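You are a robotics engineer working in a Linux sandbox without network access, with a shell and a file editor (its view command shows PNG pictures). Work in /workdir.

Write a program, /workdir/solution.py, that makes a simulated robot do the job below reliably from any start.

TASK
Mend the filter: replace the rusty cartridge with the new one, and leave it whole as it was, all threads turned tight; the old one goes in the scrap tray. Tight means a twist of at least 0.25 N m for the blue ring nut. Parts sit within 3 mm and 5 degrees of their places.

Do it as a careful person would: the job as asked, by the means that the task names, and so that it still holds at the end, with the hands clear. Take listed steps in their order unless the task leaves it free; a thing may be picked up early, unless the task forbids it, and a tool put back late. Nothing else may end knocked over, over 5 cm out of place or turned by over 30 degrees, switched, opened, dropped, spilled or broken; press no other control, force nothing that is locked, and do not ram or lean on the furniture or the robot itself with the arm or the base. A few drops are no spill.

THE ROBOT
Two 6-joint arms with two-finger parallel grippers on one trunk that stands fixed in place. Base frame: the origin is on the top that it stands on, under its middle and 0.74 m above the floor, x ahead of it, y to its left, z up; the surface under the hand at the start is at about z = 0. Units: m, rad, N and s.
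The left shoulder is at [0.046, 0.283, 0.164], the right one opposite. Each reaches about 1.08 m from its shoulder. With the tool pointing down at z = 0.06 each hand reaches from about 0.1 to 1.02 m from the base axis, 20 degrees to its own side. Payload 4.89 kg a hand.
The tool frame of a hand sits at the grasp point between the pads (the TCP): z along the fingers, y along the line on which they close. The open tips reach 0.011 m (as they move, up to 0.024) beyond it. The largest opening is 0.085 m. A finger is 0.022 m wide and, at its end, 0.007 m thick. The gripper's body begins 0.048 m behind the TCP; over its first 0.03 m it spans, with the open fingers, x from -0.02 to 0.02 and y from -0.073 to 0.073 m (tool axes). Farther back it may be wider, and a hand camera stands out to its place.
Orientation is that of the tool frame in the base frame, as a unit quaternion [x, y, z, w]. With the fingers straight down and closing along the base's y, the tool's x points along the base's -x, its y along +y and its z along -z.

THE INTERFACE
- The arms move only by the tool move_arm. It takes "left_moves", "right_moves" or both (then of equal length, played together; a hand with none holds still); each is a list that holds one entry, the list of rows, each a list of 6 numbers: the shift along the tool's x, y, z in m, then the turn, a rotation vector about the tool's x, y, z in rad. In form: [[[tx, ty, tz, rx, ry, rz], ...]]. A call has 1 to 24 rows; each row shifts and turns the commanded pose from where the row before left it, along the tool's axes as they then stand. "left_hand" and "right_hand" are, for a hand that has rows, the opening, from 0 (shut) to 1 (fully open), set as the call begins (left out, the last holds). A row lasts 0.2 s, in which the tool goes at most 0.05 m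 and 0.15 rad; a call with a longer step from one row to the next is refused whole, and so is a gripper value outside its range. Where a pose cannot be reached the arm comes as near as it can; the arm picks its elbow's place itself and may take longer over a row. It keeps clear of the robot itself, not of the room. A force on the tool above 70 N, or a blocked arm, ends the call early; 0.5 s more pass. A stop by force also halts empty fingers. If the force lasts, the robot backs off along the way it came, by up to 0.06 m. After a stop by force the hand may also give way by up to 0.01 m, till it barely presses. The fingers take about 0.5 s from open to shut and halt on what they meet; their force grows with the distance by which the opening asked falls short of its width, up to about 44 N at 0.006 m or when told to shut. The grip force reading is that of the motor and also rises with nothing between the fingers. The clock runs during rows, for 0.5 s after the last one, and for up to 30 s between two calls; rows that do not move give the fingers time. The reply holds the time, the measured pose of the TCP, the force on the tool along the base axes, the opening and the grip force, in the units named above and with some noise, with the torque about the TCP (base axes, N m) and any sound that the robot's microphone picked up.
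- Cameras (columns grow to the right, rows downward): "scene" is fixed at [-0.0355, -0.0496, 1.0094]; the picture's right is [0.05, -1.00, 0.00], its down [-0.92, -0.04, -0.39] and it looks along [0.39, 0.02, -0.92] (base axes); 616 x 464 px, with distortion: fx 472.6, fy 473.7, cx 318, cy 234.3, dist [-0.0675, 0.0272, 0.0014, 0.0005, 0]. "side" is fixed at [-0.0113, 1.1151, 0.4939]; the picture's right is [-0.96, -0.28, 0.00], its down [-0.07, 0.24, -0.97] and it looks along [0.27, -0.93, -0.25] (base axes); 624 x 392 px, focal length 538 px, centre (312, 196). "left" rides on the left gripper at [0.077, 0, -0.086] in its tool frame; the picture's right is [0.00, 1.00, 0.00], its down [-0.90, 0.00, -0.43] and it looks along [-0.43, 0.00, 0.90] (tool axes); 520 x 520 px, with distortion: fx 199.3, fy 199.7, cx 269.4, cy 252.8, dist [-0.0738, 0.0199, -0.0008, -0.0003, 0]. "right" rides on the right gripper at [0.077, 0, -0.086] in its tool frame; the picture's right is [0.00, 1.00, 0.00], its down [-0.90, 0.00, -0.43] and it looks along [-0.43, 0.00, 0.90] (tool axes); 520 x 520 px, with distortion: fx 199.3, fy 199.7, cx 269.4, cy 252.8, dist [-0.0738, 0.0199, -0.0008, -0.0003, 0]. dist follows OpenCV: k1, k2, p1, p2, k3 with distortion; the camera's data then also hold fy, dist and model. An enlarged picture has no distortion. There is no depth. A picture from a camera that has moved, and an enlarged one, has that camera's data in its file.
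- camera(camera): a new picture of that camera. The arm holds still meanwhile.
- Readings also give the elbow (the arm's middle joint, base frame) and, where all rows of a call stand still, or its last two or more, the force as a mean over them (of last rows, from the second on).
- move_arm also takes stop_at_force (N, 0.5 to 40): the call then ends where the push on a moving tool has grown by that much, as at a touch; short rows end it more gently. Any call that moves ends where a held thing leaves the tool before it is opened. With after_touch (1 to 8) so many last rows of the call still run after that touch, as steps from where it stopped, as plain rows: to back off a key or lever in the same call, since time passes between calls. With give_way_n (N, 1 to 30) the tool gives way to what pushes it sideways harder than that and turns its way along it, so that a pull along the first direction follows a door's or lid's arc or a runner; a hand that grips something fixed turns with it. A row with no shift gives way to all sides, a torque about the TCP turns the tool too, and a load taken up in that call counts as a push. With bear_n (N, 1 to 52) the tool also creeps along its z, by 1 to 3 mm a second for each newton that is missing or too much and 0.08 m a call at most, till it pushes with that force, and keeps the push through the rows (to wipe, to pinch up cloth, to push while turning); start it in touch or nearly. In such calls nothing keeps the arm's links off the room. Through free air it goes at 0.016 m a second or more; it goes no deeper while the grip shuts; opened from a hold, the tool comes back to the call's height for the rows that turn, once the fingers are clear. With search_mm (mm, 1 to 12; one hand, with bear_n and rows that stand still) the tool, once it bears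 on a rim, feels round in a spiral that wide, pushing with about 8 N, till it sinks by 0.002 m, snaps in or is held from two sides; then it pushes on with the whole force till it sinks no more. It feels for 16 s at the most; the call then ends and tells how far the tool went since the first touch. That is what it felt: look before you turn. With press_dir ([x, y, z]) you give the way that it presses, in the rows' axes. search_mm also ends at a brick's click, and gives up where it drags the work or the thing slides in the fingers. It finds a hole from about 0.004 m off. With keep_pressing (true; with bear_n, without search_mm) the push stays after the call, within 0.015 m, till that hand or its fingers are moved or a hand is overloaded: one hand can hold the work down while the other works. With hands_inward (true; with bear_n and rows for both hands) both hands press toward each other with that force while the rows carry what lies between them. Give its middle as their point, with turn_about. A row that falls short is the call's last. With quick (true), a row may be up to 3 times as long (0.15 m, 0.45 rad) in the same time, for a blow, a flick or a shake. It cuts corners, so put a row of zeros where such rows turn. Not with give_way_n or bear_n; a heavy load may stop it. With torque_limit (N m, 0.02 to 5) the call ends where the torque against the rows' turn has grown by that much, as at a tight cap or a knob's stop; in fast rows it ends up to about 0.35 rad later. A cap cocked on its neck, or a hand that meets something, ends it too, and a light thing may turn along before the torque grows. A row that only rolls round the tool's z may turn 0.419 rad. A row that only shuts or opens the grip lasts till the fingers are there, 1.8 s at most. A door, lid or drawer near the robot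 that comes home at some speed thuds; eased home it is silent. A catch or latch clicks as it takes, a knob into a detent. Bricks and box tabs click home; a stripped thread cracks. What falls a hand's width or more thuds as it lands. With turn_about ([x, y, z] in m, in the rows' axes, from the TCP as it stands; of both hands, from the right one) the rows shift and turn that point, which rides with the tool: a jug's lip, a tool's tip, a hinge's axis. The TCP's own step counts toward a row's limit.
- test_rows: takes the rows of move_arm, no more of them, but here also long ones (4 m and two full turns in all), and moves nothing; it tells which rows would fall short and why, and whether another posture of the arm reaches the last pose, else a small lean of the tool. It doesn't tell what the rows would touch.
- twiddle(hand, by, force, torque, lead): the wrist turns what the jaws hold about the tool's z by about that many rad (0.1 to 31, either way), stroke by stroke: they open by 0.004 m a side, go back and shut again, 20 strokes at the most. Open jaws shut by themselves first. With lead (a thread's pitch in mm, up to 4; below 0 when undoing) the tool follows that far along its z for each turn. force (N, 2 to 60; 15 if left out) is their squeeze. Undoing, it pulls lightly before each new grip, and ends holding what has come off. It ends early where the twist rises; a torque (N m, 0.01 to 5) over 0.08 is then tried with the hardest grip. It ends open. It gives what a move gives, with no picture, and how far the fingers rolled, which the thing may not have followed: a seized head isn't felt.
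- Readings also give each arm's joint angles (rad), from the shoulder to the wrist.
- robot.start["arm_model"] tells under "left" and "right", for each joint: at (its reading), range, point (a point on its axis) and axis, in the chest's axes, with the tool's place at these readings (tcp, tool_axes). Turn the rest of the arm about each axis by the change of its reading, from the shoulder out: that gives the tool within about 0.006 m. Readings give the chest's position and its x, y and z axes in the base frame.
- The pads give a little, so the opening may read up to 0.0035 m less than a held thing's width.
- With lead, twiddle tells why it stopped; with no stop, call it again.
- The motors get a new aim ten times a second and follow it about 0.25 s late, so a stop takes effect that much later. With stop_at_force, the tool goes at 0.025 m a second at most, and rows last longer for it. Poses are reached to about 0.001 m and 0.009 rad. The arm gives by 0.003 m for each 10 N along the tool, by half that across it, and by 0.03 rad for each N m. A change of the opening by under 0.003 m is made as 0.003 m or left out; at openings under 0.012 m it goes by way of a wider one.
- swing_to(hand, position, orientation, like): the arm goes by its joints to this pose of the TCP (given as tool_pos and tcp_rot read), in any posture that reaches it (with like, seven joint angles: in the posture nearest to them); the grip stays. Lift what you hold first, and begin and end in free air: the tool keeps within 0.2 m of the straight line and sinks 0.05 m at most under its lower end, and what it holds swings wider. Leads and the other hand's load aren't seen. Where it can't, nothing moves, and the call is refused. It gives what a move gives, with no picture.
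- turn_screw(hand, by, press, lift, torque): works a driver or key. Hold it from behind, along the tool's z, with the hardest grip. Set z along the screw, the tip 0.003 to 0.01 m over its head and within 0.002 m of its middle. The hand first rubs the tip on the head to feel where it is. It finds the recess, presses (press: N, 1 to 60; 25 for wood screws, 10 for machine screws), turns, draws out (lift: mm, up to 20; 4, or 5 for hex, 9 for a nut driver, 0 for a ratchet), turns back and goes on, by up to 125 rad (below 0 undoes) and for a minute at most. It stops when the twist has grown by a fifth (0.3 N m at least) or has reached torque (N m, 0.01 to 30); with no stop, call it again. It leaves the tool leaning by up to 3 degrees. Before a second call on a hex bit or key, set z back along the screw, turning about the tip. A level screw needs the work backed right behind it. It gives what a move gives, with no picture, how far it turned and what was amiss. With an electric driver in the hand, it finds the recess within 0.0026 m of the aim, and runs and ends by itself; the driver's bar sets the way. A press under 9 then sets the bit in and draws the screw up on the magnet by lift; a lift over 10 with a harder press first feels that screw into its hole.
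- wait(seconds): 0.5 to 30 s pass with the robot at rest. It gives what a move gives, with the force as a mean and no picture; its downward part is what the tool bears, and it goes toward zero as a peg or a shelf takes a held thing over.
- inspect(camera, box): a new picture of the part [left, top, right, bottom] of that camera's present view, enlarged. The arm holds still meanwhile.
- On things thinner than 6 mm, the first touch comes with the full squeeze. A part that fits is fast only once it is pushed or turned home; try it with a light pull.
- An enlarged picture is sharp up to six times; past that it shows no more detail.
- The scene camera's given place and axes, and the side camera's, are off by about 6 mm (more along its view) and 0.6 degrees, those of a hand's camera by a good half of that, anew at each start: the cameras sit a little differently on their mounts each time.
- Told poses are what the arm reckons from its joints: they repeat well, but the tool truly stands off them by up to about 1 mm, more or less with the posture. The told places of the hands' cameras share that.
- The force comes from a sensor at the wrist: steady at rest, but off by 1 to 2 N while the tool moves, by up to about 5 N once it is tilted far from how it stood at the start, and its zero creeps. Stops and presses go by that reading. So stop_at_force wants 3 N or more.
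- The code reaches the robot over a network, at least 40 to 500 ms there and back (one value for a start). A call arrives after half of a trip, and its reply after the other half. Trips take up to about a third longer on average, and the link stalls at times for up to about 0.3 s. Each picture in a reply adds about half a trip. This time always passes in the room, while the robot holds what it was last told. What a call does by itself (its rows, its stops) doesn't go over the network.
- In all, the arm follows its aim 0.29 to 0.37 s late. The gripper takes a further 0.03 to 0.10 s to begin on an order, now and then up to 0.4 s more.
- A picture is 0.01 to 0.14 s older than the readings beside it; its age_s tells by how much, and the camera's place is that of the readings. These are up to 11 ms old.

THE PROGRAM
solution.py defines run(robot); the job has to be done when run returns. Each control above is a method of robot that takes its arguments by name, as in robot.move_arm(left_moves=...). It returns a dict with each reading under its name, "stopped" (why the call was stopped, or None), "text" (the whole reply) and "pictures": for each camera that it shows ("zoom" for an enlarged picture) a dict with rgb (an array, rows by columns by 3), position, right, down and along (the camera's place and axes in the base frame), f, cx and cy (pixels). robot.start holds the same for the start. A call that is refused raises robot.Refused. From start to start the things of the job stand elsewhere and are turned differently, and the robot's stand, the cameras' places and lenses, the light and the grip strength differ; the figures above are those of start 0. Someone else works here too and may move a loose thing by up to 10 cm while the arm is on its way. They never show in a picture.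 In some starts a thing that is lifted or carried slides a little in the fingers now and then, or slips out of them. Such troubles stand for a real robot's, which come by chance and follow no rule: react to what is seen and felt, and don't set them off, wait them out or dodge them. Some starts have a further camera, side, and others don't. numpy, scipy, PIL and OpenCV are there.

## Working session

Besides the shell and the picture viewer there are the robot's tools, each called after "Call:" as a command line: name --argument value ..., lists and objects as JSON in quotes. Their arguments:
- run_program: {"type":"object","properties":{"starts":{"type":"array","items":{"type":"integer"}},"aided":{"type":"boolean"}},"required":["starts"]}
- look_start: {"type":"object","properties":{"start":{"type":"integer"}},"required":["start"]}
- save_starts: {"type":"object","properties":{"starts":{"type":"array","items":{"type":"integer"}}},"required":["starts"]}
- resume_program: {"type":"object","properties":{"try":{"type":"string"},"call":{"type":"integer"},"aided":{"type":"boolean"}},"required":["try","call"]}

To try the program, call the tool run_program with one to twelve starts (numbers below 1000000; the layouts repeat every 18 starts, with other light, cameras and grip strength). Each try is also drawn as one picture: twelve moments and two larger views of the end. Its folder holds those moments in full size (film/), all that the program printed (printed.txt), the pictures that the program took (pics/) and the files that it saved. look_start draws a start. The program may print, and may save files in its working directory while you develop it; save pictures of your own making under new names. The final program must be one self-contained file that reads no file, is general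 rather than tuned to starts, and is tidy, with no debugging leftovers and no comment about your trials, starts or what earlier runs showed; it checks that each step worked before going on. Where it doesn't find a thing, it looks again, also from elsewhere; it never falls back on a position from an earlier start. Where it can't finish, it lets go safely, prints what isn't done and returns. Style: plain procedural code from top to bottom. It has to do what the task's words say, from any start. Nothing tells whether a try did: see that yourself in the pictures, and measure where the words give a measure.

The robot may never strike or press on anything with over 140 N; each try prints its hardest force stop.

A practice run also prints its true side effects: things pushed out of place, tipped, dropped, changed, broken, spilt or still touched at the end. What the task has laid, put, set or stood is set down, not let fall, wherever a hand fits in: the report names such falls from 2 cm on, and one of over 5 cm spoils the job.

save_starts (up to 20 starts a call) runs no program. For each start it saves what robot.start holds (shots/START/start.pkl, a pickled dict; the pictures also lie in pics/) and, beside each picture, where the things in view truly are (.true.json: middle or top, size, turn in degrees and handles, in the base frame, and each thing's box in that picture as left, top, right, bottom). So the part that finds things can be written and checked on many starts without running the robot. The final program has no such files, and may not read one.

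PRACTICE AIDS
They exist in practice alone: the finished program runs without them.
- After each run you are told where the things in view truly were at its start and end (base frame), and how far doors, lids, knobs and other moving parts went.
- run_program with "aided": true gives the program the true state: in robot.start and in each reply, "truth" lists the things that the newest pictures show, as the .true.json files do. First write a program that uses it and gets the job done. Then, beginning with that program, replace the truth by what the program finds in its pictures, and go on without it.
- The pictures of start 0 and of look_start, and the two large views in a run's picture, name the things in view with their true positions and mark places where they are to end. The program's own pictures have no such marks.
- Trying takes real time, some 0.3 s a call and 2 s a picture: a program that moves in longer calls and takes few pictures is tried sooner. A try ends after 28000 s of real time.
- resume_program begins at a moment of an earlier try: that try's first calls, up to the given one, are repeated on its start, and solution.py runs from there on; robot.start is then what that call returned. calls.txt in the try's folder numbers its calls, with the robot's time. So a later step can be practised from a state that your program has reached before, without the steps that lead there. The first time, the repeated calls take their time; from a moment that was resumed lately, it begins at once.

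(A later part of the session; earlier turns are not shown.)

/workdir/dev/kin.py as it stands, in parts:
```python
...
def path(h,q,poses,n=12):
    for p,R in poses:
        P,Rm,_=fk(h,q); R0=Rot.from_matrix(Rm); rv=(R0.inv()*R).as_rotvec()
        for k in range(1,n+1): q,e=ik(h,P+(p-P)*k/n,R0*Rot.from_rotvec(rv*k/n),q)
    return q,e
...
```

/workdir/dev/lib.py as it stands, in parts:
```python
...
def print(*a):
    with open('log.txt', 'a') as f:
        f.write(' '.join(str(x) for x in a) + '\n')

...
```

```bash
cd /workdir; cat > dev/vis.py <<'EOF'
import cv2
import numpy as np
from scipy.optimize import least_squares
from scipy.spatial.transform import Rotation

UP = np.array([0.0, 0.0, 1.0])
MAT_Z = 0.012


def project(pic, points):
    """Pixels at which a picture shows points of the base frame."""
    rel = np.asarray(points) - pic['position']
    depth = np.maximum(rel @ pic['along'], 1e-3)
    x, y = rel @ pic['right'] / depth, rel @ pic['down'] / depth
    if 'dist' in pic:
        k1, k2, p1, p2, k3 = pic['dist']
        r2 = x * x + y * y
        scale = 1 + r2 * (k1 + r2 * (k2 + r2 * k3))
        x, y = (x * scale + 2 * p1 * x * y + p2 * (r2 + 2 * x * x),
                y * scale + p1 * (r2 + 2 * y * y) + 2 * p2 * x * y)
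    return np.stack([pic['cx'] + pic['f'] * x, pic['cy'] + pic.get('fy', pic['f']) * y], -1)


def sample(image, pixels):
    """Interpolated values of an image at a two-dimensional array of pixels; zero outside."""
    return cv2.remap(image, np.clip(pixels, -1e4, 1e4).astype(np.float32), None, cv2.INTER_LINEAR)


def remounted(pic, mount):
    """The picture with its camera shifted and turned, in the camera's own axes."""
    axes = np.column_stack([pic['right'], pic['down'], pic['along']])
    right, down, along = (axes @ Rotation.from_rotvec(mount[3:]).as_matrix()).T
    return dict(pic, position=pic['position'] + axes @ mount[:3], right=right, down=down, along=along)


def plan_view(pic, centre, z, half, step):
    ticks = np.arange(-half, half + step / 2, step)
    x, y = np.meshgrid(centre[0] + ticks, centre[1] + ticks, indexing='ij')
    places = np.stack([x, y, np.full_like(x, z)], -1)
    return sample(pic['rgb'], project(pic, places)), places


def colour_mask(rgb, colour):
    hue, saturation, value = cv2.split(cv2.cvtColor(rgb.astype(np.float32) / 255, cv2.COLOR_RGB2HSV))
    first, last, palest = COLOURS[colour]
    return ((hue - first) % 360 <= (last - first) % 360) & (saturation > palest) & (value > 0.1)

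COLOURS = {'green': (95, 200, 0.07), 'blue': (205, 255, 0.33), 'red': (315, 10, 0.2), 'orange': (10, 38, 0.5)}


def ring_mean(image, inner, outer, step):
    ticks = np.arange(-np.ceil(outer / step), np.ceil(outer / step) + 1) * step
    distance = np.hypot(*np.meshgrid(ticks, ticks))
    kernel = ((distance >= inner) & (distance <= outer)).astype(np.float32)
    return cv2.filter2D(image.astype(np.float32), -1, kernel / kernel.sum(), borderType=cv2.BORDER_CONSTANT)


def likeness(rgb, kind, step):
    if kind == 'nut':
        blue = colour_mask(rgb, 'blue')
        return ring_mean(blue, 0.022, 0.028, step) - ring_mean(blue, 0.036, 0.042, step)
    if kind == 'plug':
        red = colour_mask(rgb, 'red')
        return ring_mean(red, 0, 0.013, step) - ring_mean(red, 0.017, 0.023, step)
    light = rgb.min(axis=2).astype(np.float32)
    ring = ring_mean(light, 0.009, 0.013, step)
    hole = ring_mean(light, 0, 0.006, step)
    around = ring_mean(light, 0.016, 0.021, step)
    return 2 * (ring - np.maximum(hole, around)) / (ring + 30)


def spot(pic, kind, centre, z, half, step, allowed=None):
    rgb, places = plan_view(pic, centre, z, half, step)
    score = likeness(rgb, kind, step)
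    if allowed is not None:
        score = score * allowed(places)
    best = np.unravel_index(np.argmax(score), score.shape)
    return places[best], score[best]


def cue(rgb, kind):
    r, g, b = cv2.split(cv2.GaussianBlur(rgb.astype(np.float32), (0, 0), 1.5))
    total = r + g + b + 30
    if kind == 'nut':
        return (b - r) / total
    if kind == 'plug':
        return (r - 2 * g + b) / total
    return cv2.merge([0.2 * np.log(total), (r - g) / total, (b - g) / total])


def outline(eye, top, axis, radius, height):
    """Points on the outline of a cylinder seen from eye, and the outline's direction there."""
    across = np.cross(axis, [0.0, 1.0, 0.0])
    across /= np.linalg.norm(across)
    angle = np.linspace(0, 2 * np.pi, 90, endpoint=False)[:, None]
    out = np.cos(angle) * across + np.sin(angle) * np.cross(axis, across)
    near = out @ (eye - top) > radius
    points = top + radius * out - height * near[:, None] * axis
    along = np.cross(axis, out)
    for i in np.flatnonzero(near != np.roll(near, 1)):
        drops = np.arange(0.002, height, 0.002)[:, None]
        points = np.vstack([points, top + radius * out[i] - drops * axis])
        along = np.vstack([along, np.tile(-axis if near[i] else axis, (len(drops), 1))])
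    return points, along


def trace(pic, image, points, along, reach):
    """Edges within reach (m) of outline points: their pixels, their normals, and which are clear."""
    pixels = project(pic, points)
    tangent = project(pic, points + 1e-4 * along) - pixels
    normals = np.column_stack([-tangent[:, 1], tangent[:, 0]]) / np.linalg.norm(tangent, axis=1)[:, None]
    per_metre = pic['f'] / np.mean((points - pic['position']) @ pic['along'])
    offsets = np.linspace(-reach, reach, 41) * per_metre
    rays = pixels[:, None] + offsets[:, None] * normals[:, None]
    gap = 0.0004 * per_metre * normals[:, None]
    step = sample(image, rays - gap) - sample(image, rays + gap)
    strength = np.linalg.norm(step, axis=2) if step.ndim == 3 else step
    best = np.argmax(strength * (1 - 0.4 * (offsets / offsets[-1]) ** 2), axis=1)
    rows = np.arange(len(points))
    inside = ((rays > 3) & (rays < np.array(image.shape[1::-1]) - 4)).all(axis=(1, 2))
    clear = inside & (strength[rows, best] > 0.025) & (best > 0) & (best < 40)
    return rays[rows, best], normals / per_metre, clear

SHAPE = {'nut': (0.029, 0.021), 'plug': (0.014, 0.005), 'new': (0.014, 0.066)}

def fit(pic, kind, top, free=2):
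    image = cue(pic['rgb'], kind)
    top = np.array(top, float)
    for reach in (0.003, 0.0015, 0.001):
        points, along = outline(pic['position'], top, UP, *SHAPE[kind])
        edges, normals, clear = trace(pic, image, points, along, reach)
        def misses(shift):
            return ((project(pic, points + np.r_[shift, np.zeros(3 - free)]) - edges) * normals).sum(1)[clear]
        sol = least_squares(misses, np.zeros(free), loss='cauchy', f_scale=0.0004, x_scale=1e-3)
        top[:free] += sol.x
    good = np.abs(sol.fun) < 0.0007
    return top, good.sum() / len(points), (points - top + np.r_[sol.x, np.zeros(3 - free)])[clear][good], edges[clear][good], normals[clear][good]
EOF
cat > dev/t1.py <<'EOF'
import sys,pickle,glob,json
sys.path.insert(0,'/workdir/dev')
from vis import *
np.set_printoptions(precision=2,suppress=True,linewidth=200)
for s in range(18):
    d=pickle.load(open(f'/workdir/shots/{s}/start.pkl','rb')); pic=d['pictures']['scene']
    T={x['name']:x['centre'] for x in json.load(open(f'/workdir/shots/{s}/pics/000_scene.true.json'))['things'] if 'centre' in x}
    rgb,pl=plan_view(pic,(0.35,0),MAT_Z,0.6,0.004)
    m=cv2.morphologyEx(colour_mask(rgb,'green').astype(np.uint8),cv2.MORPH_OPEN,np.ones((3,3)))
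    n,lab,st,_=cv2.connectedComponentsWithStats(m); k=1+np.argmax(st[1:,4])
    rect=cv2.minAreaRect(pl[lab==k][:,:2].astype(np.float32)); box=cv2.boxPoints(rect)
    def allowed(P):
        c=box.mean(0); e1=box[1]-box[0]; e2=box[2]-box[1]; r=P[...,:2]-c
        return (abs(r@e1)<(e1@e1)/2)&(abs(r@e2)<(e2@e2)/2)
    a,sa=spot(pic,'nut',rect[0],0.069,0.4,0.002,allowed); b,sb=spot(pic,'new',rect[0],0.078,0.4,0.002,allowed)
    b2,sb2=spot(pic,'new',rect[0],0.078,0.4,0.002,lambda P:allowed(P)&(np.linalg.norm(P[...,:2]-b[:2],axis=-1)>0.03)&(np.linalg.norm(P[...,:2]-a[:2],axis=-1)>0.08))
    print(s,np.array(rect[1]),'nut',(a-T['blue ring nut'])[:2]*1e3,round(sa,2),'new',(b-T['new cartridge'])[:2]*1e3,round(sb,2),round(sb2,2))
for d in sorted(glob.glob('/workdir/runs/010*')):
    out=[]
    for s in pickle.load(open(d+'/shots.pkl','rb')):
        if s['name'] in('survey','new gripped','new held'): continue
        t=s['truth']; t=t['things'] if isinstance(t,dict) else t
        T={x['name']:np.array(x['centre']) for x in t if 'centre' in x}
        for kind,z,nm in ((('plug',0.124,'red end plug'),('nut',0.069,'blue ring nut')) if 'filter' in s['name'] else (('new',0.078,'new cartridge'),)):
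            a,sa=spot(s['pic'],kind,T[nm],z,0.05,0.001)
            top,q,*_=fit(s['pic'],kind,a)
            out.append(f"{kind[0:2]}{s['name'].split()[1][:3]} {sa:.2f} {q:.2f} d{np.linalg.norm(top-a)*1e3:.1f}")
    print(d[-7:],' | '.join(out))
EOF
python3 dev/t1.py
```

```text
0 [0.7  0.32] nut [ 2. 11.] 0.71 new [ 2. 12.] 0.72 0.14
1 [0.31 0.68] nut [6. 1.] 0.71 new [10.  1.] 0.75 0.09
2 [0.68 0.31] nut [  2. -11.] 0.73 new [  2. -12.] 0.5 0.1
3 [0.7  0.32] nut [12.  5.] 0.7 new [11.  8.] 0.76 0.25
4 [0.7  0.31] nut [ 2. -5.] 0.73 new [ 5. -4.] 0.73 0.26
5 [0.69 0.31] nut [0. 3.] 0.74 new [4. 8.] 0.73 0.23
6 [0.7  0.31] nut [12. -3.] 0.73 new [13. -3.] 0.9 0.11
7 [0.7  0.32] nut [12. 11.] 0.74 new [13. 12.] 0.78 0.09
8 [0.68 0.3 ] nut [-10.  11.] 0.72 new [-7.  7.] 0.72 0.12
9 [0.68 0.31] nut [-4. -3.] 0.65 new [-2. -6.] 0.73 0.12
10 [0.31 0.7 ] nut [11.29  4.58] 0.69 new [6.29 5.58] 0.74 0.33
11 [0.31 0.69] nut [11.51  0.75] 0.98 new [8.51 1.75] 0.73 0.08
12 [0.68 0.31] nut [-4. -5.] 0.81 new [-5. -8.] 0.79 0.13
13 [0.31 0.69] nut [ 6.42 -1.02] 0.74 new [ 4.42 -3.02] 0.75 0.1
14 [0.68 0.3 ] nut [ 0. -9.] 0.69 new [  3. -10.] 0.71 0.09
15 [0.69 0.31] nut [5.02 4.43] 0.75 new [7.02 6.43] 0.71 0.13
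16 [0.34 0.69] nut [-10.4   -3.09] 0.72 new [-10.4   -1.09] 0.64 0.1
17 [0.31 0.69] nut [ 0.01 -4.38] 0.74 new [-1.99 -6.38] 0.8 0.12
start10 pl-90 0.94 0.79 d0.7 | nu-90 0.82 0.77 d0.6 | pl0 0.96 1.00 d0.6 | nu0 0.86 0.83 d0.5 | pl90 0.94 0.99 d0.3 | nu90 0.85 0.83 d1.4 | plobl 0.98 0.60 d1.6 | nuobl 0.68 0.67 d2.2 | ne-90 0.82 1.00 d0.9 | ne90 0.90 1.00 d0.4 | ne0 0.86 1.00 d0.5 | neobl 0.68 1.00 d1.1
start11 pl-90 0.88 0.92 d0.7 | nu-90 0.94 0.88 d1.0 | pl0 0.86 0.96 d0.6 | nu0 0.94 0.90 d1.4 | pl90 0.86 0.87 d0.3 | nu90 0.93 0.83 d0.6 | plobl 0.95 0.77 d3.1 | nuobl 0.68 0.77 d0.3 | ne-90 0.82 1.00 d0.7 | ne90 0.90 1.00 d0.7 | ne0 0.85 1.00 d0.8 | neobl 0.66 1.00 d1.4
start12 pl-90 0.85 0.54 d1.1 | nu-90 0.91 0.93 d1.4 | pl0 0.90 0.97 d1.0 | nu0 0.89 1.00 d1.0 | pl90 0.82 1.00 d1.3 | nu90 0.94 0.94 d1.2 | plobl 0.96 1.00 d2.3 | nuobl 0.69 0.58 d0.4 | ne-90 0.88 1.00 d0.7 | ne90 0.91 1.00 d0.7 | ne0 0.88 1.00 d0.2 | neobl 0.71 1.00 d1.2
start13 pl-90 0.91 1.00 d0.6 | nu-90 0.84 0.84 d1.2 | pl0 0.92 1.00 d0.6 | nu0 0.83 0.88 d0.7 | pl90 0.92 1.00 d0.8 | nu90 0.84 0.89 d0.4 | plobl 0.97 1.00 d2.7 | nuobl 0.66 0.62 d2.1 | ne-90 0.78 1.00 d1.0 | ne90 0.91 1.00 d0.0 | ne0 0.90 1.00 d0.1 | neobl 0.68 1.00 d0.9
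start14 pl-90 0.95 1.00 d0.7 | nu-90 0.79 0.79 d0.4 | pl0 0.95 0.93 d0.8 | nu0 0.82 0.83 d0.5 | pl90 0.96 0.77 d0.5 | nu90 0.80 0.76 d0.5 | plobl 0.98 0.59 d2.7 | nuobl 0.66 0.59 d1.5 | ne-90 0.79 1.00 d0.4 | ne90 0.89 1.00 d0.4 | ne0 0.85 1.00 d0.4 | neobl 0.71 0.75 d0.5
_start7 pl-90 0.91 1.00 d0.3 | nu-90 0.81 0.97 d0.5 | pl0 0.94 1.00 d0.8 | nu0 0.84 0.97 d0.1 | pl90 0.92 1.00 d0.9 | nu90 0.88 0.97 d0.7 | plobl 0.98 0.82 d2.6 | nuobl 0.68 0.67 d2.6 | ne-90 0.87 1.00 d0.9 | ne90 0.88 0.91 d0.4 | ne0 0.83 1.00 d0.3 | neobl 0.56 0.69 d1.6
_start8 pl-90 0.94 0.96 d0.9 | nu-90 0.76 0.96 d0.9 | pl0 0.94 1.00 d0.6 | nu0 0.78 0.93 d1.2 | pl90 0.92 1.00 d0.9 | nu90 0.76 0.96 d1.1 | plobl 0.97 1.00 d2.7 | nuobl 0.66 0.60 d2.0 | ne-90 0.77 1.00 d0.4 | ne90 0.89 1.00 d0.6 | ne0 0.83 1.00 d0.7 | neobl 0.67 1.00 d1.4
_start9 pl-90 0.96 0.92 d0.3 | nu-90 0.63 0.77 d2.3 | pl0 0.97 1.00 d0.1 | nu0 0.63 0.72 d1.4 | pl90 0.95 1.00 d0.6 | nu90 0.63 0.71 d0.6 | plobl 0.98 0.96 d1.8 | nuobl 0.63 0.47 d3.0 | ne-90 0.78 0.70 d0.8 | ne90 0.89 0.73 d1.0 | ne0 0.81 0.75 d0.6 | neobl 0.51 0.47 d0.6
```

```bash
cd /workdir && ls && cat dev/lib.py && cat dev/a1.py
```

```text
dev
m1.png
m2.png
pics
runs
shots
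solution.py
start0
import numpy as np, cv2, pickle
from scipy.spatial.transform import Rotation as Rot

DOWN = Rot.from_quat([0, 1, 0, 0])
S = {}
CMD = {}
rad = np.radians
LOG = []
def print(*a):
    with open('log.txt', 'a') as f:
        f.write(' '.join(str(x) for x in a) + '\n')

def note(r):
    for k, v in r.items():
        if k not in ('pictures',):
            S[k] = v
    return r

def pose(h):
    return np.array(S[h + '_tool_pos']), Rot.from_quat(S[h + '_tcp_rot'])

def begin(robot):
    note(robot.start)
    if 'left_tool_pos' not in S:
        note(robot.wait(seconds=0.5))
    for h in ('left', 'right'):
        CMD[h] = pose(h)

def line(a, b, step=0.045, turn=0.14):
    (p0, R0), (p1, R1) = a, b
    rv = (R0.inv() * R1).as_rotvec()
    n = int(max(1, np.ceil(np.linalg.norm(p1 - p0) / step), np.ceil(np.linalg.norm(rv) / turn)))
    return [(p0 + (p1 - p0) * i / n, R0 * Rot.from_rotvec(rv * i / n)) for i in range(1, n + 1)]

def follow(robot, h, poses, grip=None, **kw):
    r = None
    for i in range(0, len(poses), 24):
        rows = []
        p0, R0 = CMD[h]
        for p, R in poses[i:i + 24]:
            rows.append([float(x) for x in np.r_[R0.inv().apply(p - p0), (R0.inv() * R).as_rotvec()]])
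            p0, R0 = p, R
        a = {h + '_moves': [rows]}
        if grip is not None:
            a[h + '_hand'] = float(min(1, grip / 0.085))
        r = note(robot.move_arm(**a, **kw))
        CMD[h] = (p0, R0)
        extra = [l for l in r['text'].split('\n') if not l.startswith(('left_', 'right_', 'chest', 'time', 'right joints', 'left joints', 'truth'))]
        if extra:
            print('   TEXT', extra)
        if r['stopped'] or 'bear_n' in kw or 'give_way_n' in kw:
            CMD[h] = pose(h)
        if r['stopped']:
            break
    return r

def go(robot, h, p=None, R=None, grip=None, step=0.045, turn=0.14, still=0, tag='go', **kw):
    R = CMD[h][1] if R is None else R
    p = CMD[h][0] if p is None else np.array(p, float)
    r = follow(robot, h, line(CMD[h], (p, R), step, turn) + [(p, R)] * still, grip, **kw)
    rep(h, tag)
    return r

def fmt(a, n=4):
    return '[' + ' '.join(f'{x:.{n}f}' for x in a) + ']'

def rep(h, tag=''):
    p, R = pose(h)
    print(tag, 't', S['time'], h[0], fmt(p), 'dp', fmt((p - CMD[h][0]) * 1e3, 1), 'dR', fmt((R * CMD[h][1].inv()).as_rotvec(), 3), 'F', fmt(S[h + '_force'], 1), 'T', fmt(S[h + '_wrist_torque'], 2), 'w', S[h + '_gripper_width'], 'gf', S[h + '_grasp_force'])

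def truth(robot, names=('nut', 'head', 'dome'), cam='scene'):
    r = robot.camera(camera=cam)
    t = r['truth']
    t = t['things'] if isinstance(t, dict) else t
    out = {}
    for x in t:
        if 'centre' in x and any(n in x['name'] for n in names):
            out[x['name']] = x
    print('   TRUTH', '; '.join(f"{k.split()[0]} {v['centre']} yaw {v['yaw']} tilt {v['tilt']} z {v['foot_top_z']}" for k, v in out.items()))
    return out

def ori(yaw=0.0, tilt=0.0):
    return Rot.from_euler('z', yaw) * Rot.from_euler('y', tilt) * DOWN

def project(pic, P):
    d = np.atleast_2d(P) - pic['position']
    z = d @ pic['along']
    x, y = d @ pic['right'] / z, d @ pic['down'] / z
    if 'dist' in pic:
        k1, k2, p1, p2, k3 = pic['dist']
        r2 = x * x + y * y
        s = 1 + k1 * r2 + k2 * r2 ** 2 + k3 * r2 ** 3
        x, y = x * s + 2 * p1 * x * y + p2 * (r2 + 2 * x * x), y * s + p1 * (r2 + 2 * y * y) + 2 * p2 * x * y
    return np.c_[pic['cx'] + pic['f'] * x, pic['cy'] + pic.get('fy', pic['f']) * y]

def zoom(robot, cam, P, half, pic=None):
    pic = pic or robot.camera(camera=cam)['pictures'][cam]
    u, v = project(pic, P)[0]
    return robot.inspect(camera=cam, box=[int(u - half), int(v - half), int(u + half), int(v + half)])

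TILT = rad(45)
def nutpose(c, yaw, z, z0=0.010):
    R = ori(yaw, TILT)
    return np.array([c[0], c[1], z]) - R.apply([0, 0, z0]), R

def arc(c, a0, a1, z0, z1, turn=0.14):
    n = int(np.ceil(abs(a1 - a0) / turn))
    return [nutpose(c, a0 + (a1 - a0) * i / n, z0 + (z1 - z0) * i / n) for i in range(1, n + 1)]

def sync(robot, h):
    CMD[h] = pose(h)

def at(robot, h, p, R=None, grip=None, tag='at', **kw):
    go(robot, h, p, R, grip, still=2, tag=tag + '0', **kw)
    want = CMD[h]
    sync(robot, h)
    if np.linalg.norm(want[0] - CMD[h][0]) > 0.0005:
        go(robot, h, *want, still=1, tag=tag)

def T(name):
    t = S['truth']
    t = t['things'] if isinstance(t, dict) else t
    for x in t:
        if 'centre' in x and name in x['name']:
            return x

def inhand(h, name, tag=''):
    x = T(name)
    if x is None:
        print('   INHAND', tag, name, None); return
    p, R = pose(h)
    print('   INHAND', tag, name, fmt(R.inv().apply(np.array(x['centre']) - p) * 1e3, 1), 'tilt', x['tilt'], 'yaw', x['yaw'], x['centre'], 'w', S[h + '_gripper_width'])

CAM = np.array([0.077, 0, -0.086])
SHOTS = []
def keep(r, name, h, **info):
    pic = list(r['pictures'].values())[0]
    SHOTS.append(dict(name=name, pic=pic, pose=pose(h), truth=r.get('truth'), w=S[h + '_gripper_width'], **info))
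    pickle.dump(SHOTS, open('shots.pkl', 'wb'))

def above(robot, h, P, yaw=0.0, rng=0.17):
    R = ori(yaw)
    go(robot, h, np.array(P) + [0, 0, rng] - R.apply(CAM), R, still=2)

def snap(robot, h, P, radius, name):
    p, R = pose(h)
    base = robot.start['pictures'][h]
    R0 = Rot.from_quat(robot.start[h + '_tcp_rot']); p0 = np.array(robot.start[h + '_tool_pos'])
    D = R * R0.inv()
    pic = dict(base, position=p + D.apply(base['position'] - p0), right=D.apply(base['right']), down=D.apply(base['down']), along=D.apply(base['along']))
    u, v = project(pic, P)[0]
    half = radius * 199 / ((np.array(P) - pic['position']) @ pic['along'])
    r = robot.inspect(camera=h, box=[int(u - half), int(v - half), int(u + half), int(v + half)])
    keep(r, name, h)
ALL = ('nut', 'head', 'dome', 'plug', 'cartridge', 'tray')
h = 'right'
A0, A1 = rad(-60), rad(120)
def pick(robot, name, dz, w, up):
    truth(robot, ALL, 'right')
    if T(name) is None: truth(robot, ALL)
    x = T(name); c = x['centre']; top = x['foot_top_z'][1]
    go(robot, h, [c[0], c[1], max(CMD[h][0][2], top + 0.045)], ori(), grip=w + 0.025)
    truth(robot, (name,), 'right')
    x = T(name); c = x['centre']; top = x['foot_top_z'][1]
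    at(robot, h, [c[0], c[1], top + dz], step=0.02)
    go(robot, h, grip=w - 0.004, still=3, tag='grip ' + name)
    inhand(h, name, 'gripped')
    go(robot, h, [c[0], c[1], top + dz + up], step=0.015, tag='lifted')
    inhand(h, name, 'lifted')
    truth(robot, (name,), 'right')
    inhand(h, name, 'lifted2')
def put(robot, name, xy, z, w, clear, slow):
    go(robot, h, [xy[0], xy[1], CMD[h][0][2]], tag='carried')
    inhand(h, name, 'carried')
    at(robot, h, [xy[0], xy[1], z + slow], step=0.02)
    truth(robot, (name,), 'right')
    inhand(h, name, 'lowered')
    go(robot, h, [xy[0], xy[1], z - 0.004], step=0.003, stop_at_force=4, tag='down')
    print('   short by', round((pose(h)[0][2] - z) * 1e3, 1))
    inhand(h, name, 'down')
    go(robot, h, grip=w + 0.02, still=2, tag='open')
    go(robot, h, CMD[h][0] + [0, 0, clear], step=0.02)
def run(robot):
    begin(robot)
    c = T('nut')['centre'][:2]
    go(robot, 'left', [0.40, 0.50, 0.35])
    go(robot, h, [c[0], c[1], 0.22], ori())
    go(robot, h, *nutpose(c, A0, 0.18), still=1)
    z = 0.063
    for k in range(10):
        sync(robot, h)
        go(robot, h, *nutpose(c, A0, z), still=1, step=0.02, tag='fix')
        go(robot, h, grip=0.0, still=2, tag=f'grip {k}')
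        z1 = z + 0.001
        follow(robot, h, arc(c, A0, A1, z, z1) + [nutpose(c, A1, z1)]); rep(h, 'turn')
        z = z1
        free = False
        if k >= 7:
            go(robot, h, *nutpose(c, A1, z + 0.002), step=0.001, still=3, tag='lift')
            free = S[h + '_force'][2] > -3
            go(robot, h, *nutpose(c, A1, z), step=0.001, still=1, tag='back')
        go(robot, h, grip=0.075, still=1, tag='open')
        if free: break
        follow(robot, h, arc(c, A1, A0, z, z) + [nutpose(c, A0, z)]); rep(h, 'return')
    truth(robot, ALL)
    go(robot, h, *nutpose(c, A1, 0.19))
    go(robot, h, [c[0], c[1], 0.21], ori())
    pick(robot, 'dome', -0.028, 0.04, 0.105)
    truth(robot, ALL)
    park1 = (c[0] + 0.12, c[1] - 0.11)
    put(robot, 'dome', park1, 0.012 + 0.091 - 0.028, 0.04, 0.125, 0.015)
    truth(robot, ALL)
    pick(robot, 'plug', 0.013, 0.014, 0.025)
    park2 = (c[0] + 0.12, c[1] + 0.04)
    put(robot, 'plug', park2, 0.012 + 0.024 + 0.013, 0.014, 0.13, 0.008)
    pick(robot, 'rusty', -0.012, 0.028, 0.04)
    truth(robot, ALL)
    put(robot, 'rusty', T('tray')['centre'], 0.016 + 0.066 - 0.012, 0.028, 0.10, 0.008)
    pick(robot, 'new', -0.012, 0.028, 0.08)
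    c = T('head')['centre'] if T('head') else c
    put(robot, 'new', c, 0.119 - 0.012, 0.028, 0.06, 0.025)
    pick(robot, 'plug', 0.013, 0.014, 0.12)
    put(robot, 'plug', c, 0.136 + 0.013, 0.014, 0.04, 0.012)
    pick(robot, 'dome', -0.028, 0.04, 0.15)
    put(robot, 'dome', c, 0.145 - 0.028, 0.04, 0.09, 0.09)
    truth(robot, ALL)
    go(robot, h, *nutpose(c, A1, 0.19), grip=0.075, still=1)
    z = 0.071
    for k in range(12):
        sync(robot, h)
        go(robot, h, *nutpose(c, A1, z), still=1, step=0.02, tag='fix')
        go(robot, h, grip=0.0, still=2, tag=f'grip {k}')
        z1 = z - 0.001
        r = follow(robot, h, arc(c, A1, A0, z - 0.0005, z1 - 0.0005) + [nutpose(c, A0, z1 - 0.0005)], torque_limit=0.45); rep(h, 'turn')
        print('   NUT', T('nut'))
        z = z1
        if r['stopped']:
            note(robot.wait(seconds=0.6)); rep(h, 'tight')
        go(robot, h, grip=0.075, still=1, tag='open')
        if r['stopped']: break
        follow(robot, h, arc(c, A0, A1, z, z) + [nutpose(c, A1, z)]); rep(h, 'return')
    go(robot, h, CMD[h][0] + [0, 0, 0.13])
    truth(robot, ALL)
```

```bash
cd /workdir && cat dev/vis.py && cat dev/t1.py && cat dev/a2.py && ls runs
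```

```text
import cv2
import numpy as np
from scipy.optimize import least_squares
from scipy.spatial.transform import Rotation

UP = np.array([0.0, 0.0, 1.0])
MAT_Z = 0.012


def project(pic, points):
    """Pixels at which a picture shows points of the base frame."""
    rel = np.asarray(points) - pic['position']
    depth = np.maximum(rel @ pic['along'], 1e-3)
    x, y = rel @ pic['right'] / depth, rel @ pic['down'] / depth
    if 'dist' in pic:
        k1, k2, p1, p2, k3 = pic['dist']
        r2 = x * x + y * y
        scale = 1 + r2 * (k1 + r2 * (k2 + r2 * k3))
        x, y = (x * scale + 2 * p1 * x * y + p2 * (r2 + 2 * x * x),
                y * scale + p1 * (r2 + 2 * y * y) + 2 * p2 * x * y)
    return np.stack([pic['cx'] + pic['f'] * x, pic['cy'] + pic.get('fy', pic['f']) * y], -1)


def sample(image, pixels):
    """Interpolated values of an image at a two-dimensional array of pixels; zero outside."""
    return cv2.remap(image, np.clip(pixels, -1e4, 1e4).astype(np.float32), None, cv2.INTER_LINEAR)


def remounted(pic, mount):
    """The picture with its camera shifted and turned, in the camera's own axes."""
    axes = np.column_stack([pic['right'], pic['down'], pic['along']])
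    right, down, along = (axes @ Rotation.from_rotvec(mount[3:]).as_matrix()).T
    return dict(pic, position=pic['position'] + axes @ mount[:3], right=right, down=down, along=along)


def plan_view(pic, centre, z, half, step):
    ticks = np.arange(-half, half + step / 2, step)
    x, y = np.meshgrid(centre[0] + ticks, centre[1] + ticks, indexing='ij')
    places = np.stack([x, y, np.full_like(x, z)], -1)
    return sample(pic['rgb'], project(pic, places)), places


def colour_mask(rgb, colour):
    hue, saturation, value = cv2.split(cv2.cvtColor(rgb.astype(np.float32) / 255, cv2.COLOR_RGB2HSV))
    first, last, palest = COLOURS[colour]
    return ((hue - first) % 360 <= (last - first) % 360) & (saturation > palest) & (value > 0.1)

COLOURS = {'green': (95, 200, 0.07), 'blue': (205, 255, 0.33), 'red': (315, 10, 0.2), 'orange': (10, 38, 0.5)}


def ring_mean(image, inner, outer, step):
    ticks = np.arange(-np.ceil(outer / step), np.ceil(outer / step) + 1) * step
    distance = np.hypot(*np.meshgrid(ticks, ticks))
    kernel = ((distance >= inner) & (distance <= outer)).astype(np.float32)
    return cv2.filter2D(image.astype(np.float32), -1, kernel / kernel.sum(), borderType=cv2.BORDER_CONSTANT)


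def likeness(rgb, kind, step):
    if kind == 'nut':
        blue = colour_mask(rgb, 'blue')
        return ring_mean(blue, 0.022, 0.028, step) - ring_mean(blue, 0.036, 0.042, step)
    if kind == 'plug':
        red = colour_mask(rgb, 'red')
        return ring_mean(red, 0, 0.013, step) - ring_mean(red, 0.017, 0.023, step)
    light = rgb.min(axis=2).astype(np.float32)
    ring = ring_mean(light, 0.009, 0.013, step)
    hole = ring_mean(light, 0, 0.006, step)
    around = ring_mean(light, 0.016, 0.021, step)
    return 2 * (ring - np.maximum(hole, around)) / (ring + 30)


def spot(pic, kind, centre, z, half, step, allowed=None):
    rgb, places = plan_view(pic, centre, z, half, step)
    score = likeness(rgb, kind, step)
    if allowed is not None:
        score = score * allowed(places)
    best = np.unravel_index(np.argmax(score), score.shape)
    return places[best], score[best]


def cue(rgb, kind):
    r, g, b = cv2.split(cv2.GaussianBlur(rgb.astype(np.float32), (0, 0), 1.5))
    total = r + g + b + 30
    if kind == 'nut':
        return (b - r) / total
    if kind == 'plug':
        return (r - 2 * g + b) / total
    return cv2.merge([0.2 * np.log(total), (r - g) / total, (b - g) / total])


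def outline(eye, top, axis, radius, height):
    """Points on the outline of a cylinder seen from eye, and the outline's direction there."""
    across = np.cross(axis, [0.0, 1.0, 0.0])
    across /= np.linalg.norm(across)
    angle = np.linspace(0, 2 * np.pi, 90, endpoint=False)[:, None]
    out = np.cos(angle) * across + np.sin(angle) * np.cross(axis, across)
    near = out @ (eye - top) > radius
    points = top + radius * out - height * near[:, None] * axis
    along = np.cross(axis, out)
    for i in np.flatnonzero(near != np.roll(near, 1)):
        drops = np.arange(0.002, height, 0.002)[:, None]
        points = np.vstack([points, top + radius * out[i] - drops * axis])
        along = np.vstack([along, np.tile(-axis if near[i] else axis, (len(drops), 1))])
    return points, along


def trace(pic, image, points, along, reach):
    """Edges within reach (m) of outline points: their pixels, their normals, and which are clear."""
    pixels = project(pic, points)
    tangent = project(pic, points + 1e-4 * along) - pixels
    normals = np.column_stack([-tangent[:, 1], tangent[:, 0]]) / np.linalg.norm(tangent, axis=1)[:, None]
    per_metre = pic['f'] / np.mean((points - pic['position']) @ pic['along'])
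    offsets = np.linspace(-reach, reach, 41) * per_metre
    rays = pixels[:, None] + offsets[:, None] * normals[:, None]
    gap = 0.0004 * per_metre * normals[:, None]
    step = sample(image, rays - gap) - sample(image, rays + gap)
    strength = np.linalg.norm(step, axis=2) if step.ndim == 3 else step
    best = np.argmax(strength * (1 - 0.4 * (offsets / offsets[-1]) ** 2), axis=1)
    rows = np.arange(len(points))
    inside = ((rays > 3) & (rays < np.array(image.shape[1::-1]) - 4)).all(axis=(1, 2))
    clear = inside & (strength[rows, best] > 0.025) & (best > 0) & (best < 40)
    return rays[rows, best], normals / per_metre, clear

SHAPE = {'nut': (0.029, 0.021), 'plug': (0.014, 0.005), 'new': (0.014, 0.066)}

def fit(pic, kind, top, free=2):
    image = cue(pic['rgb'], kind)
    top = np.array(top, float)
    for reach in (0.003, 0.0015, 0.001):
        points, along = outline(pic['position'], top, UP, *SHAPE[kind])
        edges, normals, clear = trace(pic, image, points, along, reach)
        def misses(shift):
            return ((project(pic, points + np.r_[shift, np.zeros(3 - free)]) - edges) * normals).sum(1)[clear]
        sol = least_squares(misses, np.zeros(free), loss='cauchy', f_scale=0.0004, x_scale=1e-3)
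        top[:free] += sol.x
    good = np.abs(sol.fun) < 0.0007
    return top, good.sum() / len(points), (points - top + np.r_[sol.x, np.zeros(3 - free)])[clear][good], edges[clear][good], normals[clear][good]
import sys,pickle,glob,json
sys.path.insert(0,'/workdir/dev')
from vis import *
np.set_printoptions(precision=2,suppress=True,linewidth=200)
for s in range(18):
    d=pickle.load(open(f'/workdir/shots/{s}/start.pkl','rb')); pic=d['pictures']['scene']
    T={x['name']:x['centre'] for x in json.load(open(f'/workdir/shots/{s}/pics/000_scene.true.json'))['things'] if 'centre' in x}
    rgb,pl=plan_view(pic,(0.35,0),MAT_Z,0.6,0.004)
    m=cv2.morphologyEx(colour_mask(rgb,'green').astype(np.uint8),cv2.MORPH_OPEN,np.ones((3,3)))
    n,lab,st,_=cv2.connectedComponentsWithStats(m); k=1+np.argmax(st[1:,4])
    rect=cv2.minAreaRect(pl[lab==k][:,:2].astype(np.float32)); box=cv2.boxPoints(rect)
    def allowed(P):
        c=box.mean(0); e1=box[1]-box[0]; e2=box[2]-box[1]; r=P[...,:2]-c
        return (abs(r@e1)<(e1@e1)/2)&(abs(r@e2)<(e2@e2)/2)
    a,sa=spot(pic,'nut',rect[0],0.069,0.4,0.002,allowed); b,sb=spot(pic,'new',rect[0],0.078,0.4,0.002,allowed)
    b2,sb2=spot(pic,'new',rect[0],0.078,0.4,0.002,lambda P:allowed(P)&(np.linalg.norm(P[...,:2]-b[:2],axis=-1)>0.03)&(np.linalg.norm(P[...,:2]-a[:2],axis=-1)>0.08))
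    print(s,np.array(rect[1]),'nut',(a-T['blue ring nut'])[:2]*1e3,round(sa,2),'new',(b-T['new cartridge'])[:2]*1e3,round(sb,2),round(sb2,2))
for d in sorted(glob.glob('/workdir/runs/010*')):
    out=[]
    for s in pickle.load(open(d+'/shots.pkl','rb')):
        if s['name'] in('survey','new gripped','new held'): continue
        t=s['truth']; t=t['things'] if isinstance(t,dict) else t
        T={x['name']:np.array(x['centre']) for x in t if 'centre' in x}
        for kind,z,nm in ((('plug',0.124,'red end plug'),('nut',0.069,'blue ring nut')) if 'filter' in s['name'] else (('new',0.078,'new cartridge'),)):
            a,sa=spot(s['pic'],kind,T[nm],z,0.05,0.001)
            top,q,*_=fit(s['pic'],kind,a)
            out.append(f"{kind[0:2]}{s['name'].split()[1][:3]} {sa:.2f} {q:.2f} d{np.linalg.norm(top-a)*1e3:.1f}")
    print(d[-7:],' | '.join(out))
def run(robot):
    begin(robot)
    c = T('nut')['centre'][:2]
    go(robot, 'left', [0.40, 0.40, 0.35])
    h = 'right'
    go(robot, h, [0.36, -0.05, 0.33], ori(), still=1)
    keep(robot.camera(camera=h), 'survey', h)
    for yaw in (-90, 0, 90):
        above(robot, h, [*c, 0.124], rad(yaw))
        snap(robot, h, [*c, 0.124], 0.045, f'filter {yaw}')
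    go(robot, h, [*c, 0.175], ori(), still=2)
    snap(robot, h, [*c, 0.124], 0.045, 'filter oblique')
    go(robot, h, [0.40, -0.40, 0.33], ori())
    h = 'left'
    robot.camera(camera='scene')
    note(robot.wait(seconds=0.5))
    n = T('new')['centre'][:2]
    print('NEW', n)
    for yaw in (-90, 90, 0):
        above(robot, h, [*n, 0.078], rad(yaw))
        snap(robot, h, [*n, 0.078], 0.04, f'new {yaw}')
        n = T('new')['centre'][:2]
        print('NEW', n)
    go(robot, h, [*n, 0.125], grip=0.055, still=1)
    snap(robot, h, [*n, 0.06], 0.05, 'new oblique')
    n = T('new')['centre'][:2]
    print('NEW', n)
    at(robot, h, [*n, 0.066], step=0.02)
    go(robot, h, grip=0.024, still=3)
    inhand(h, 'new', 'gripped')
    snap(robot, h, [*n, 0.06], 0.05, 'new gripped')
    for k in range(2):
        for p in ([*n, 0.15], [c[0] + 0.1, c[1], 0.15], [*n, 0.15], [*n, 0.08]):
            go(robot, h, p, step=0.025)
            inhand(h, 'new', 'carried')
        snap(robot, h, [*n, 0.074], 0.05, 'new held')
    go(robot, h, [*n, 0.06], step=0.003, stop_at_force=4)
    go(robot, h, grip=0.055, still=2)
    go(robot, h, [*n, 0.15])
002_start0
003_start0
004_start0
005_start0
006_start0
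007_start0
008_start0
009_start1
009_start2
009_start3
009_start4
009_start5
009_start6
010_start10
010_start11
010_start12
010_start13
010_start14
010_start7
010_start8
010_start9
011_start0
012_start0
013_start0
```

View /workdir/start0/pics/000_scene.png

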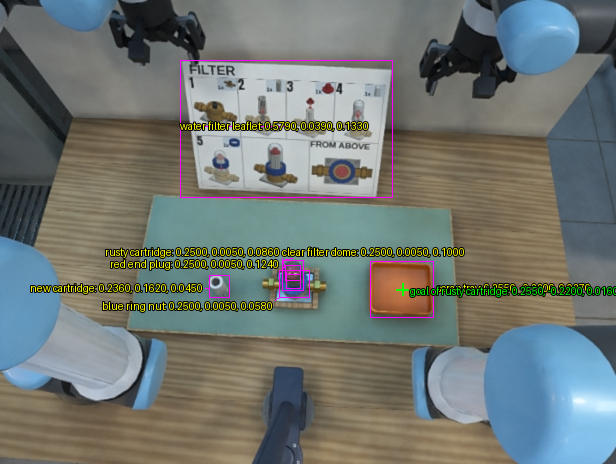

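```bash
cd /workdir && cat dev/sheet.py dev/mont.py && cat shots/0/pics/000_scene.true.json | head -c 5000; echo; ls runs/010_start7 runs/010_start7/pics; ls runs/008_start0; nproc; free -g
```

```text
import sys,pickle,cv2,numpy as np,glob
out,size,names=sys.argv[1],int(sys.argv[2]),sys.argv[3].split(',')
rows=[]
for d in sys.argv[4:]:
    sh=pickle.load(open(d+'/shots.pkl','rb'))
    rows.append(np.vstack([cv2.resize([s for s in sh if s['name']==n][0]['pic']['rgb'][...,::-1],(size,size),interpolation=cv2.INTER_AREA) for n in names]))
cv2.imwrite(out,np.hstack(rows))
import sys,cv2,numpy as np
out=sys.argv[1]; cols=int(sys.argv[2]); size=int(sys.argv[3]); fs=sys.argv[4:]
ims=[]
for f in fs:
    i=cv2.imread(f); s=size/max(i.shape[:2]); i=cv2.resize(i,None,fx=s,fy=s,interpolation=cv2.INTER_AREA if s<1 else cv2.INTER_CUBIC)
    c=np.zeros((size,size,3),np.uint8); c[:i.shape[0],:i.shape[1]]=i[:size,:size]
    cv2.putText(c,'/'.join(f.split('/')[-3:]).replace('/pics','')[-34:],(3,12),0,0.42,(0,255,255),1); ims.append(c)
while len(ims)%cols: ims.append(np.zeros_like(ims[0]))
cv2.imwrite(out,np.vstack([np.hstack(ims[i:i+cols]) for i in range(0,len(ims),cols)]))
{"time_s": 0.0, "things": [{"name": "new cartridge", "centre": [0.236, 0.162, 0.045], "size": [0.028, 0.028, 0.066], "yaw": 150.0, "tilt": 0, "foot_top_z": [0.012, 0.078], "box": [209, 275, 229, 297]}, {"name": "red end plug", "centre": [0.25, 0.005, 0.124], "size": [0.028, 0.028, 0.024], "yaw": -90.0, "tilt": 0, "foot_top_z": [0.112, 0.136], "box": [285, 265, 300, 280]}, {"name": "clear filter dome", "centre": [0.25, 0.005, 0.1], "size": [0.049, 0.049, 0.091], "yaw": -90.0, "tilt": 0, "foot_top_z": [0.054, 0.145], "box": [282, 260, 303, 290]}, {"name": "blue ring nut", "centre": [0.25, 0.005, 0.058], "size": [0.059,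 0.059, 0.021], "yaw": -90.0, "tilt": 0, "foot_top_z": [0.048, 0.069], "box": [279, 270, 309, 297]}, {"name": "rusty cartridge", "centre": [0.25, 0.005, 0.086], "size": [0.028, 0.028, 0.066], "yaw": -90.0, "tilt": 0, "foot_top_z": [0.053, 0.119], "box": [286, 274, 300, 288]}, {"name": "scrap tray", "top": [0.255, -0.22, 0.016], "size": [0.12, 0.1], "yaw": -90.0}, {"name": "water filter leaflet", "centre": [0.579, 0.039, 0.133], "size": [0.42, 0.193, 0.265], "yaw": -90.0, "tilt": 0, "foot_top_z": [0.0, 0.265], "box": [180, 60, 392, 197]}, {"name": "scrap tray", "centre": [0.255, -0.22, 0.027], "size": [0.13, 0.11, 0.03], "yaw": -90.0, "tilt": 0, "foot_top_z": [0.012, 0.042], "box": [370, 261, 433, 317]}]}
runs/010_start7:
calls.txt
film
film.png
log.txt
pics
printed.txt
shots.pkl
solution.py

runs/010_start7/pics:
000_left.json
000_left.png
000_right.json
000_right.png
000_scene.json
000_scene.png
000_side.json
000_side.png
003_right.json
003_right.png
006_zoom.json
006_zoom.png
008_zoom.json
008_zoom.png
011_zoom.json
011_zoom.png
013_zoom.json
013_zoom.png
016_scene.json
016_scene.png
019_zoom.json
019_zoom.png
023_zoom.json
023_zoom.png
025_zoom.json
025_zoom.png
028_zoom.json
028_zoom.png
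033_zoom.json
033_zoom.png
039_zoom.json
039_zoom.png
045_zoom.json
045_zoom.png
calls.txt
film
film.png
pics
printed.txt
solution.py
2
               total        used        free      shared  buff/cache   available
Mem:               3           0           3           0           0           3
Swap:              0           0           0
```

```bash
cd /workdir && python dev/sheet.py m1.png 300 "filter 0,filter 90,filter oblique,new 0,new oblique,new held" runs/010_start7 runs/010_start8 runs/010_start9 runs/010_start11 runs/010_start13 && ls runs/008_start0/pics | tr '\n' ' '
```

```text
000_left.json 000_left.png 000_right.json 000_right.png 000_scene.json 000_scene.png 000_side.json 000_side.png 061_scene.json 061_scene.png 064_right.json 064_right.png 066_right.json 066_right.png 073_right.json 073_right.png 074_scene.json 074_scene.png 078_right.json 078_right.png 083_scene.json 083_scene.png 084_right.json 084_right.png 086_right.json 086_right.png 091_right.json 091_right.png 095_right.json 095_right.png 099_right.json 099_right.png 102_right.json 102_right.png 107_right.json 107_right.png 108_scene.json 108_scene.png 112_right.json 112_right.png 117_right.json 117_right.png 119_right.json 119_right.png 125_right.json 125_right.png 129_right.json 129_right.png 133_right.json 133_right.png 136_right.json 136_right.png 141_right.json 141_right.png 146_right.json 146_right.png 150_right.json 150_right.png 152_right.json 152_right.png 158_right.json 158_right.png 162_right.json 162_right.png 168_scene.json 168_scene.png 217_scene.json 217_scene.png 
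```

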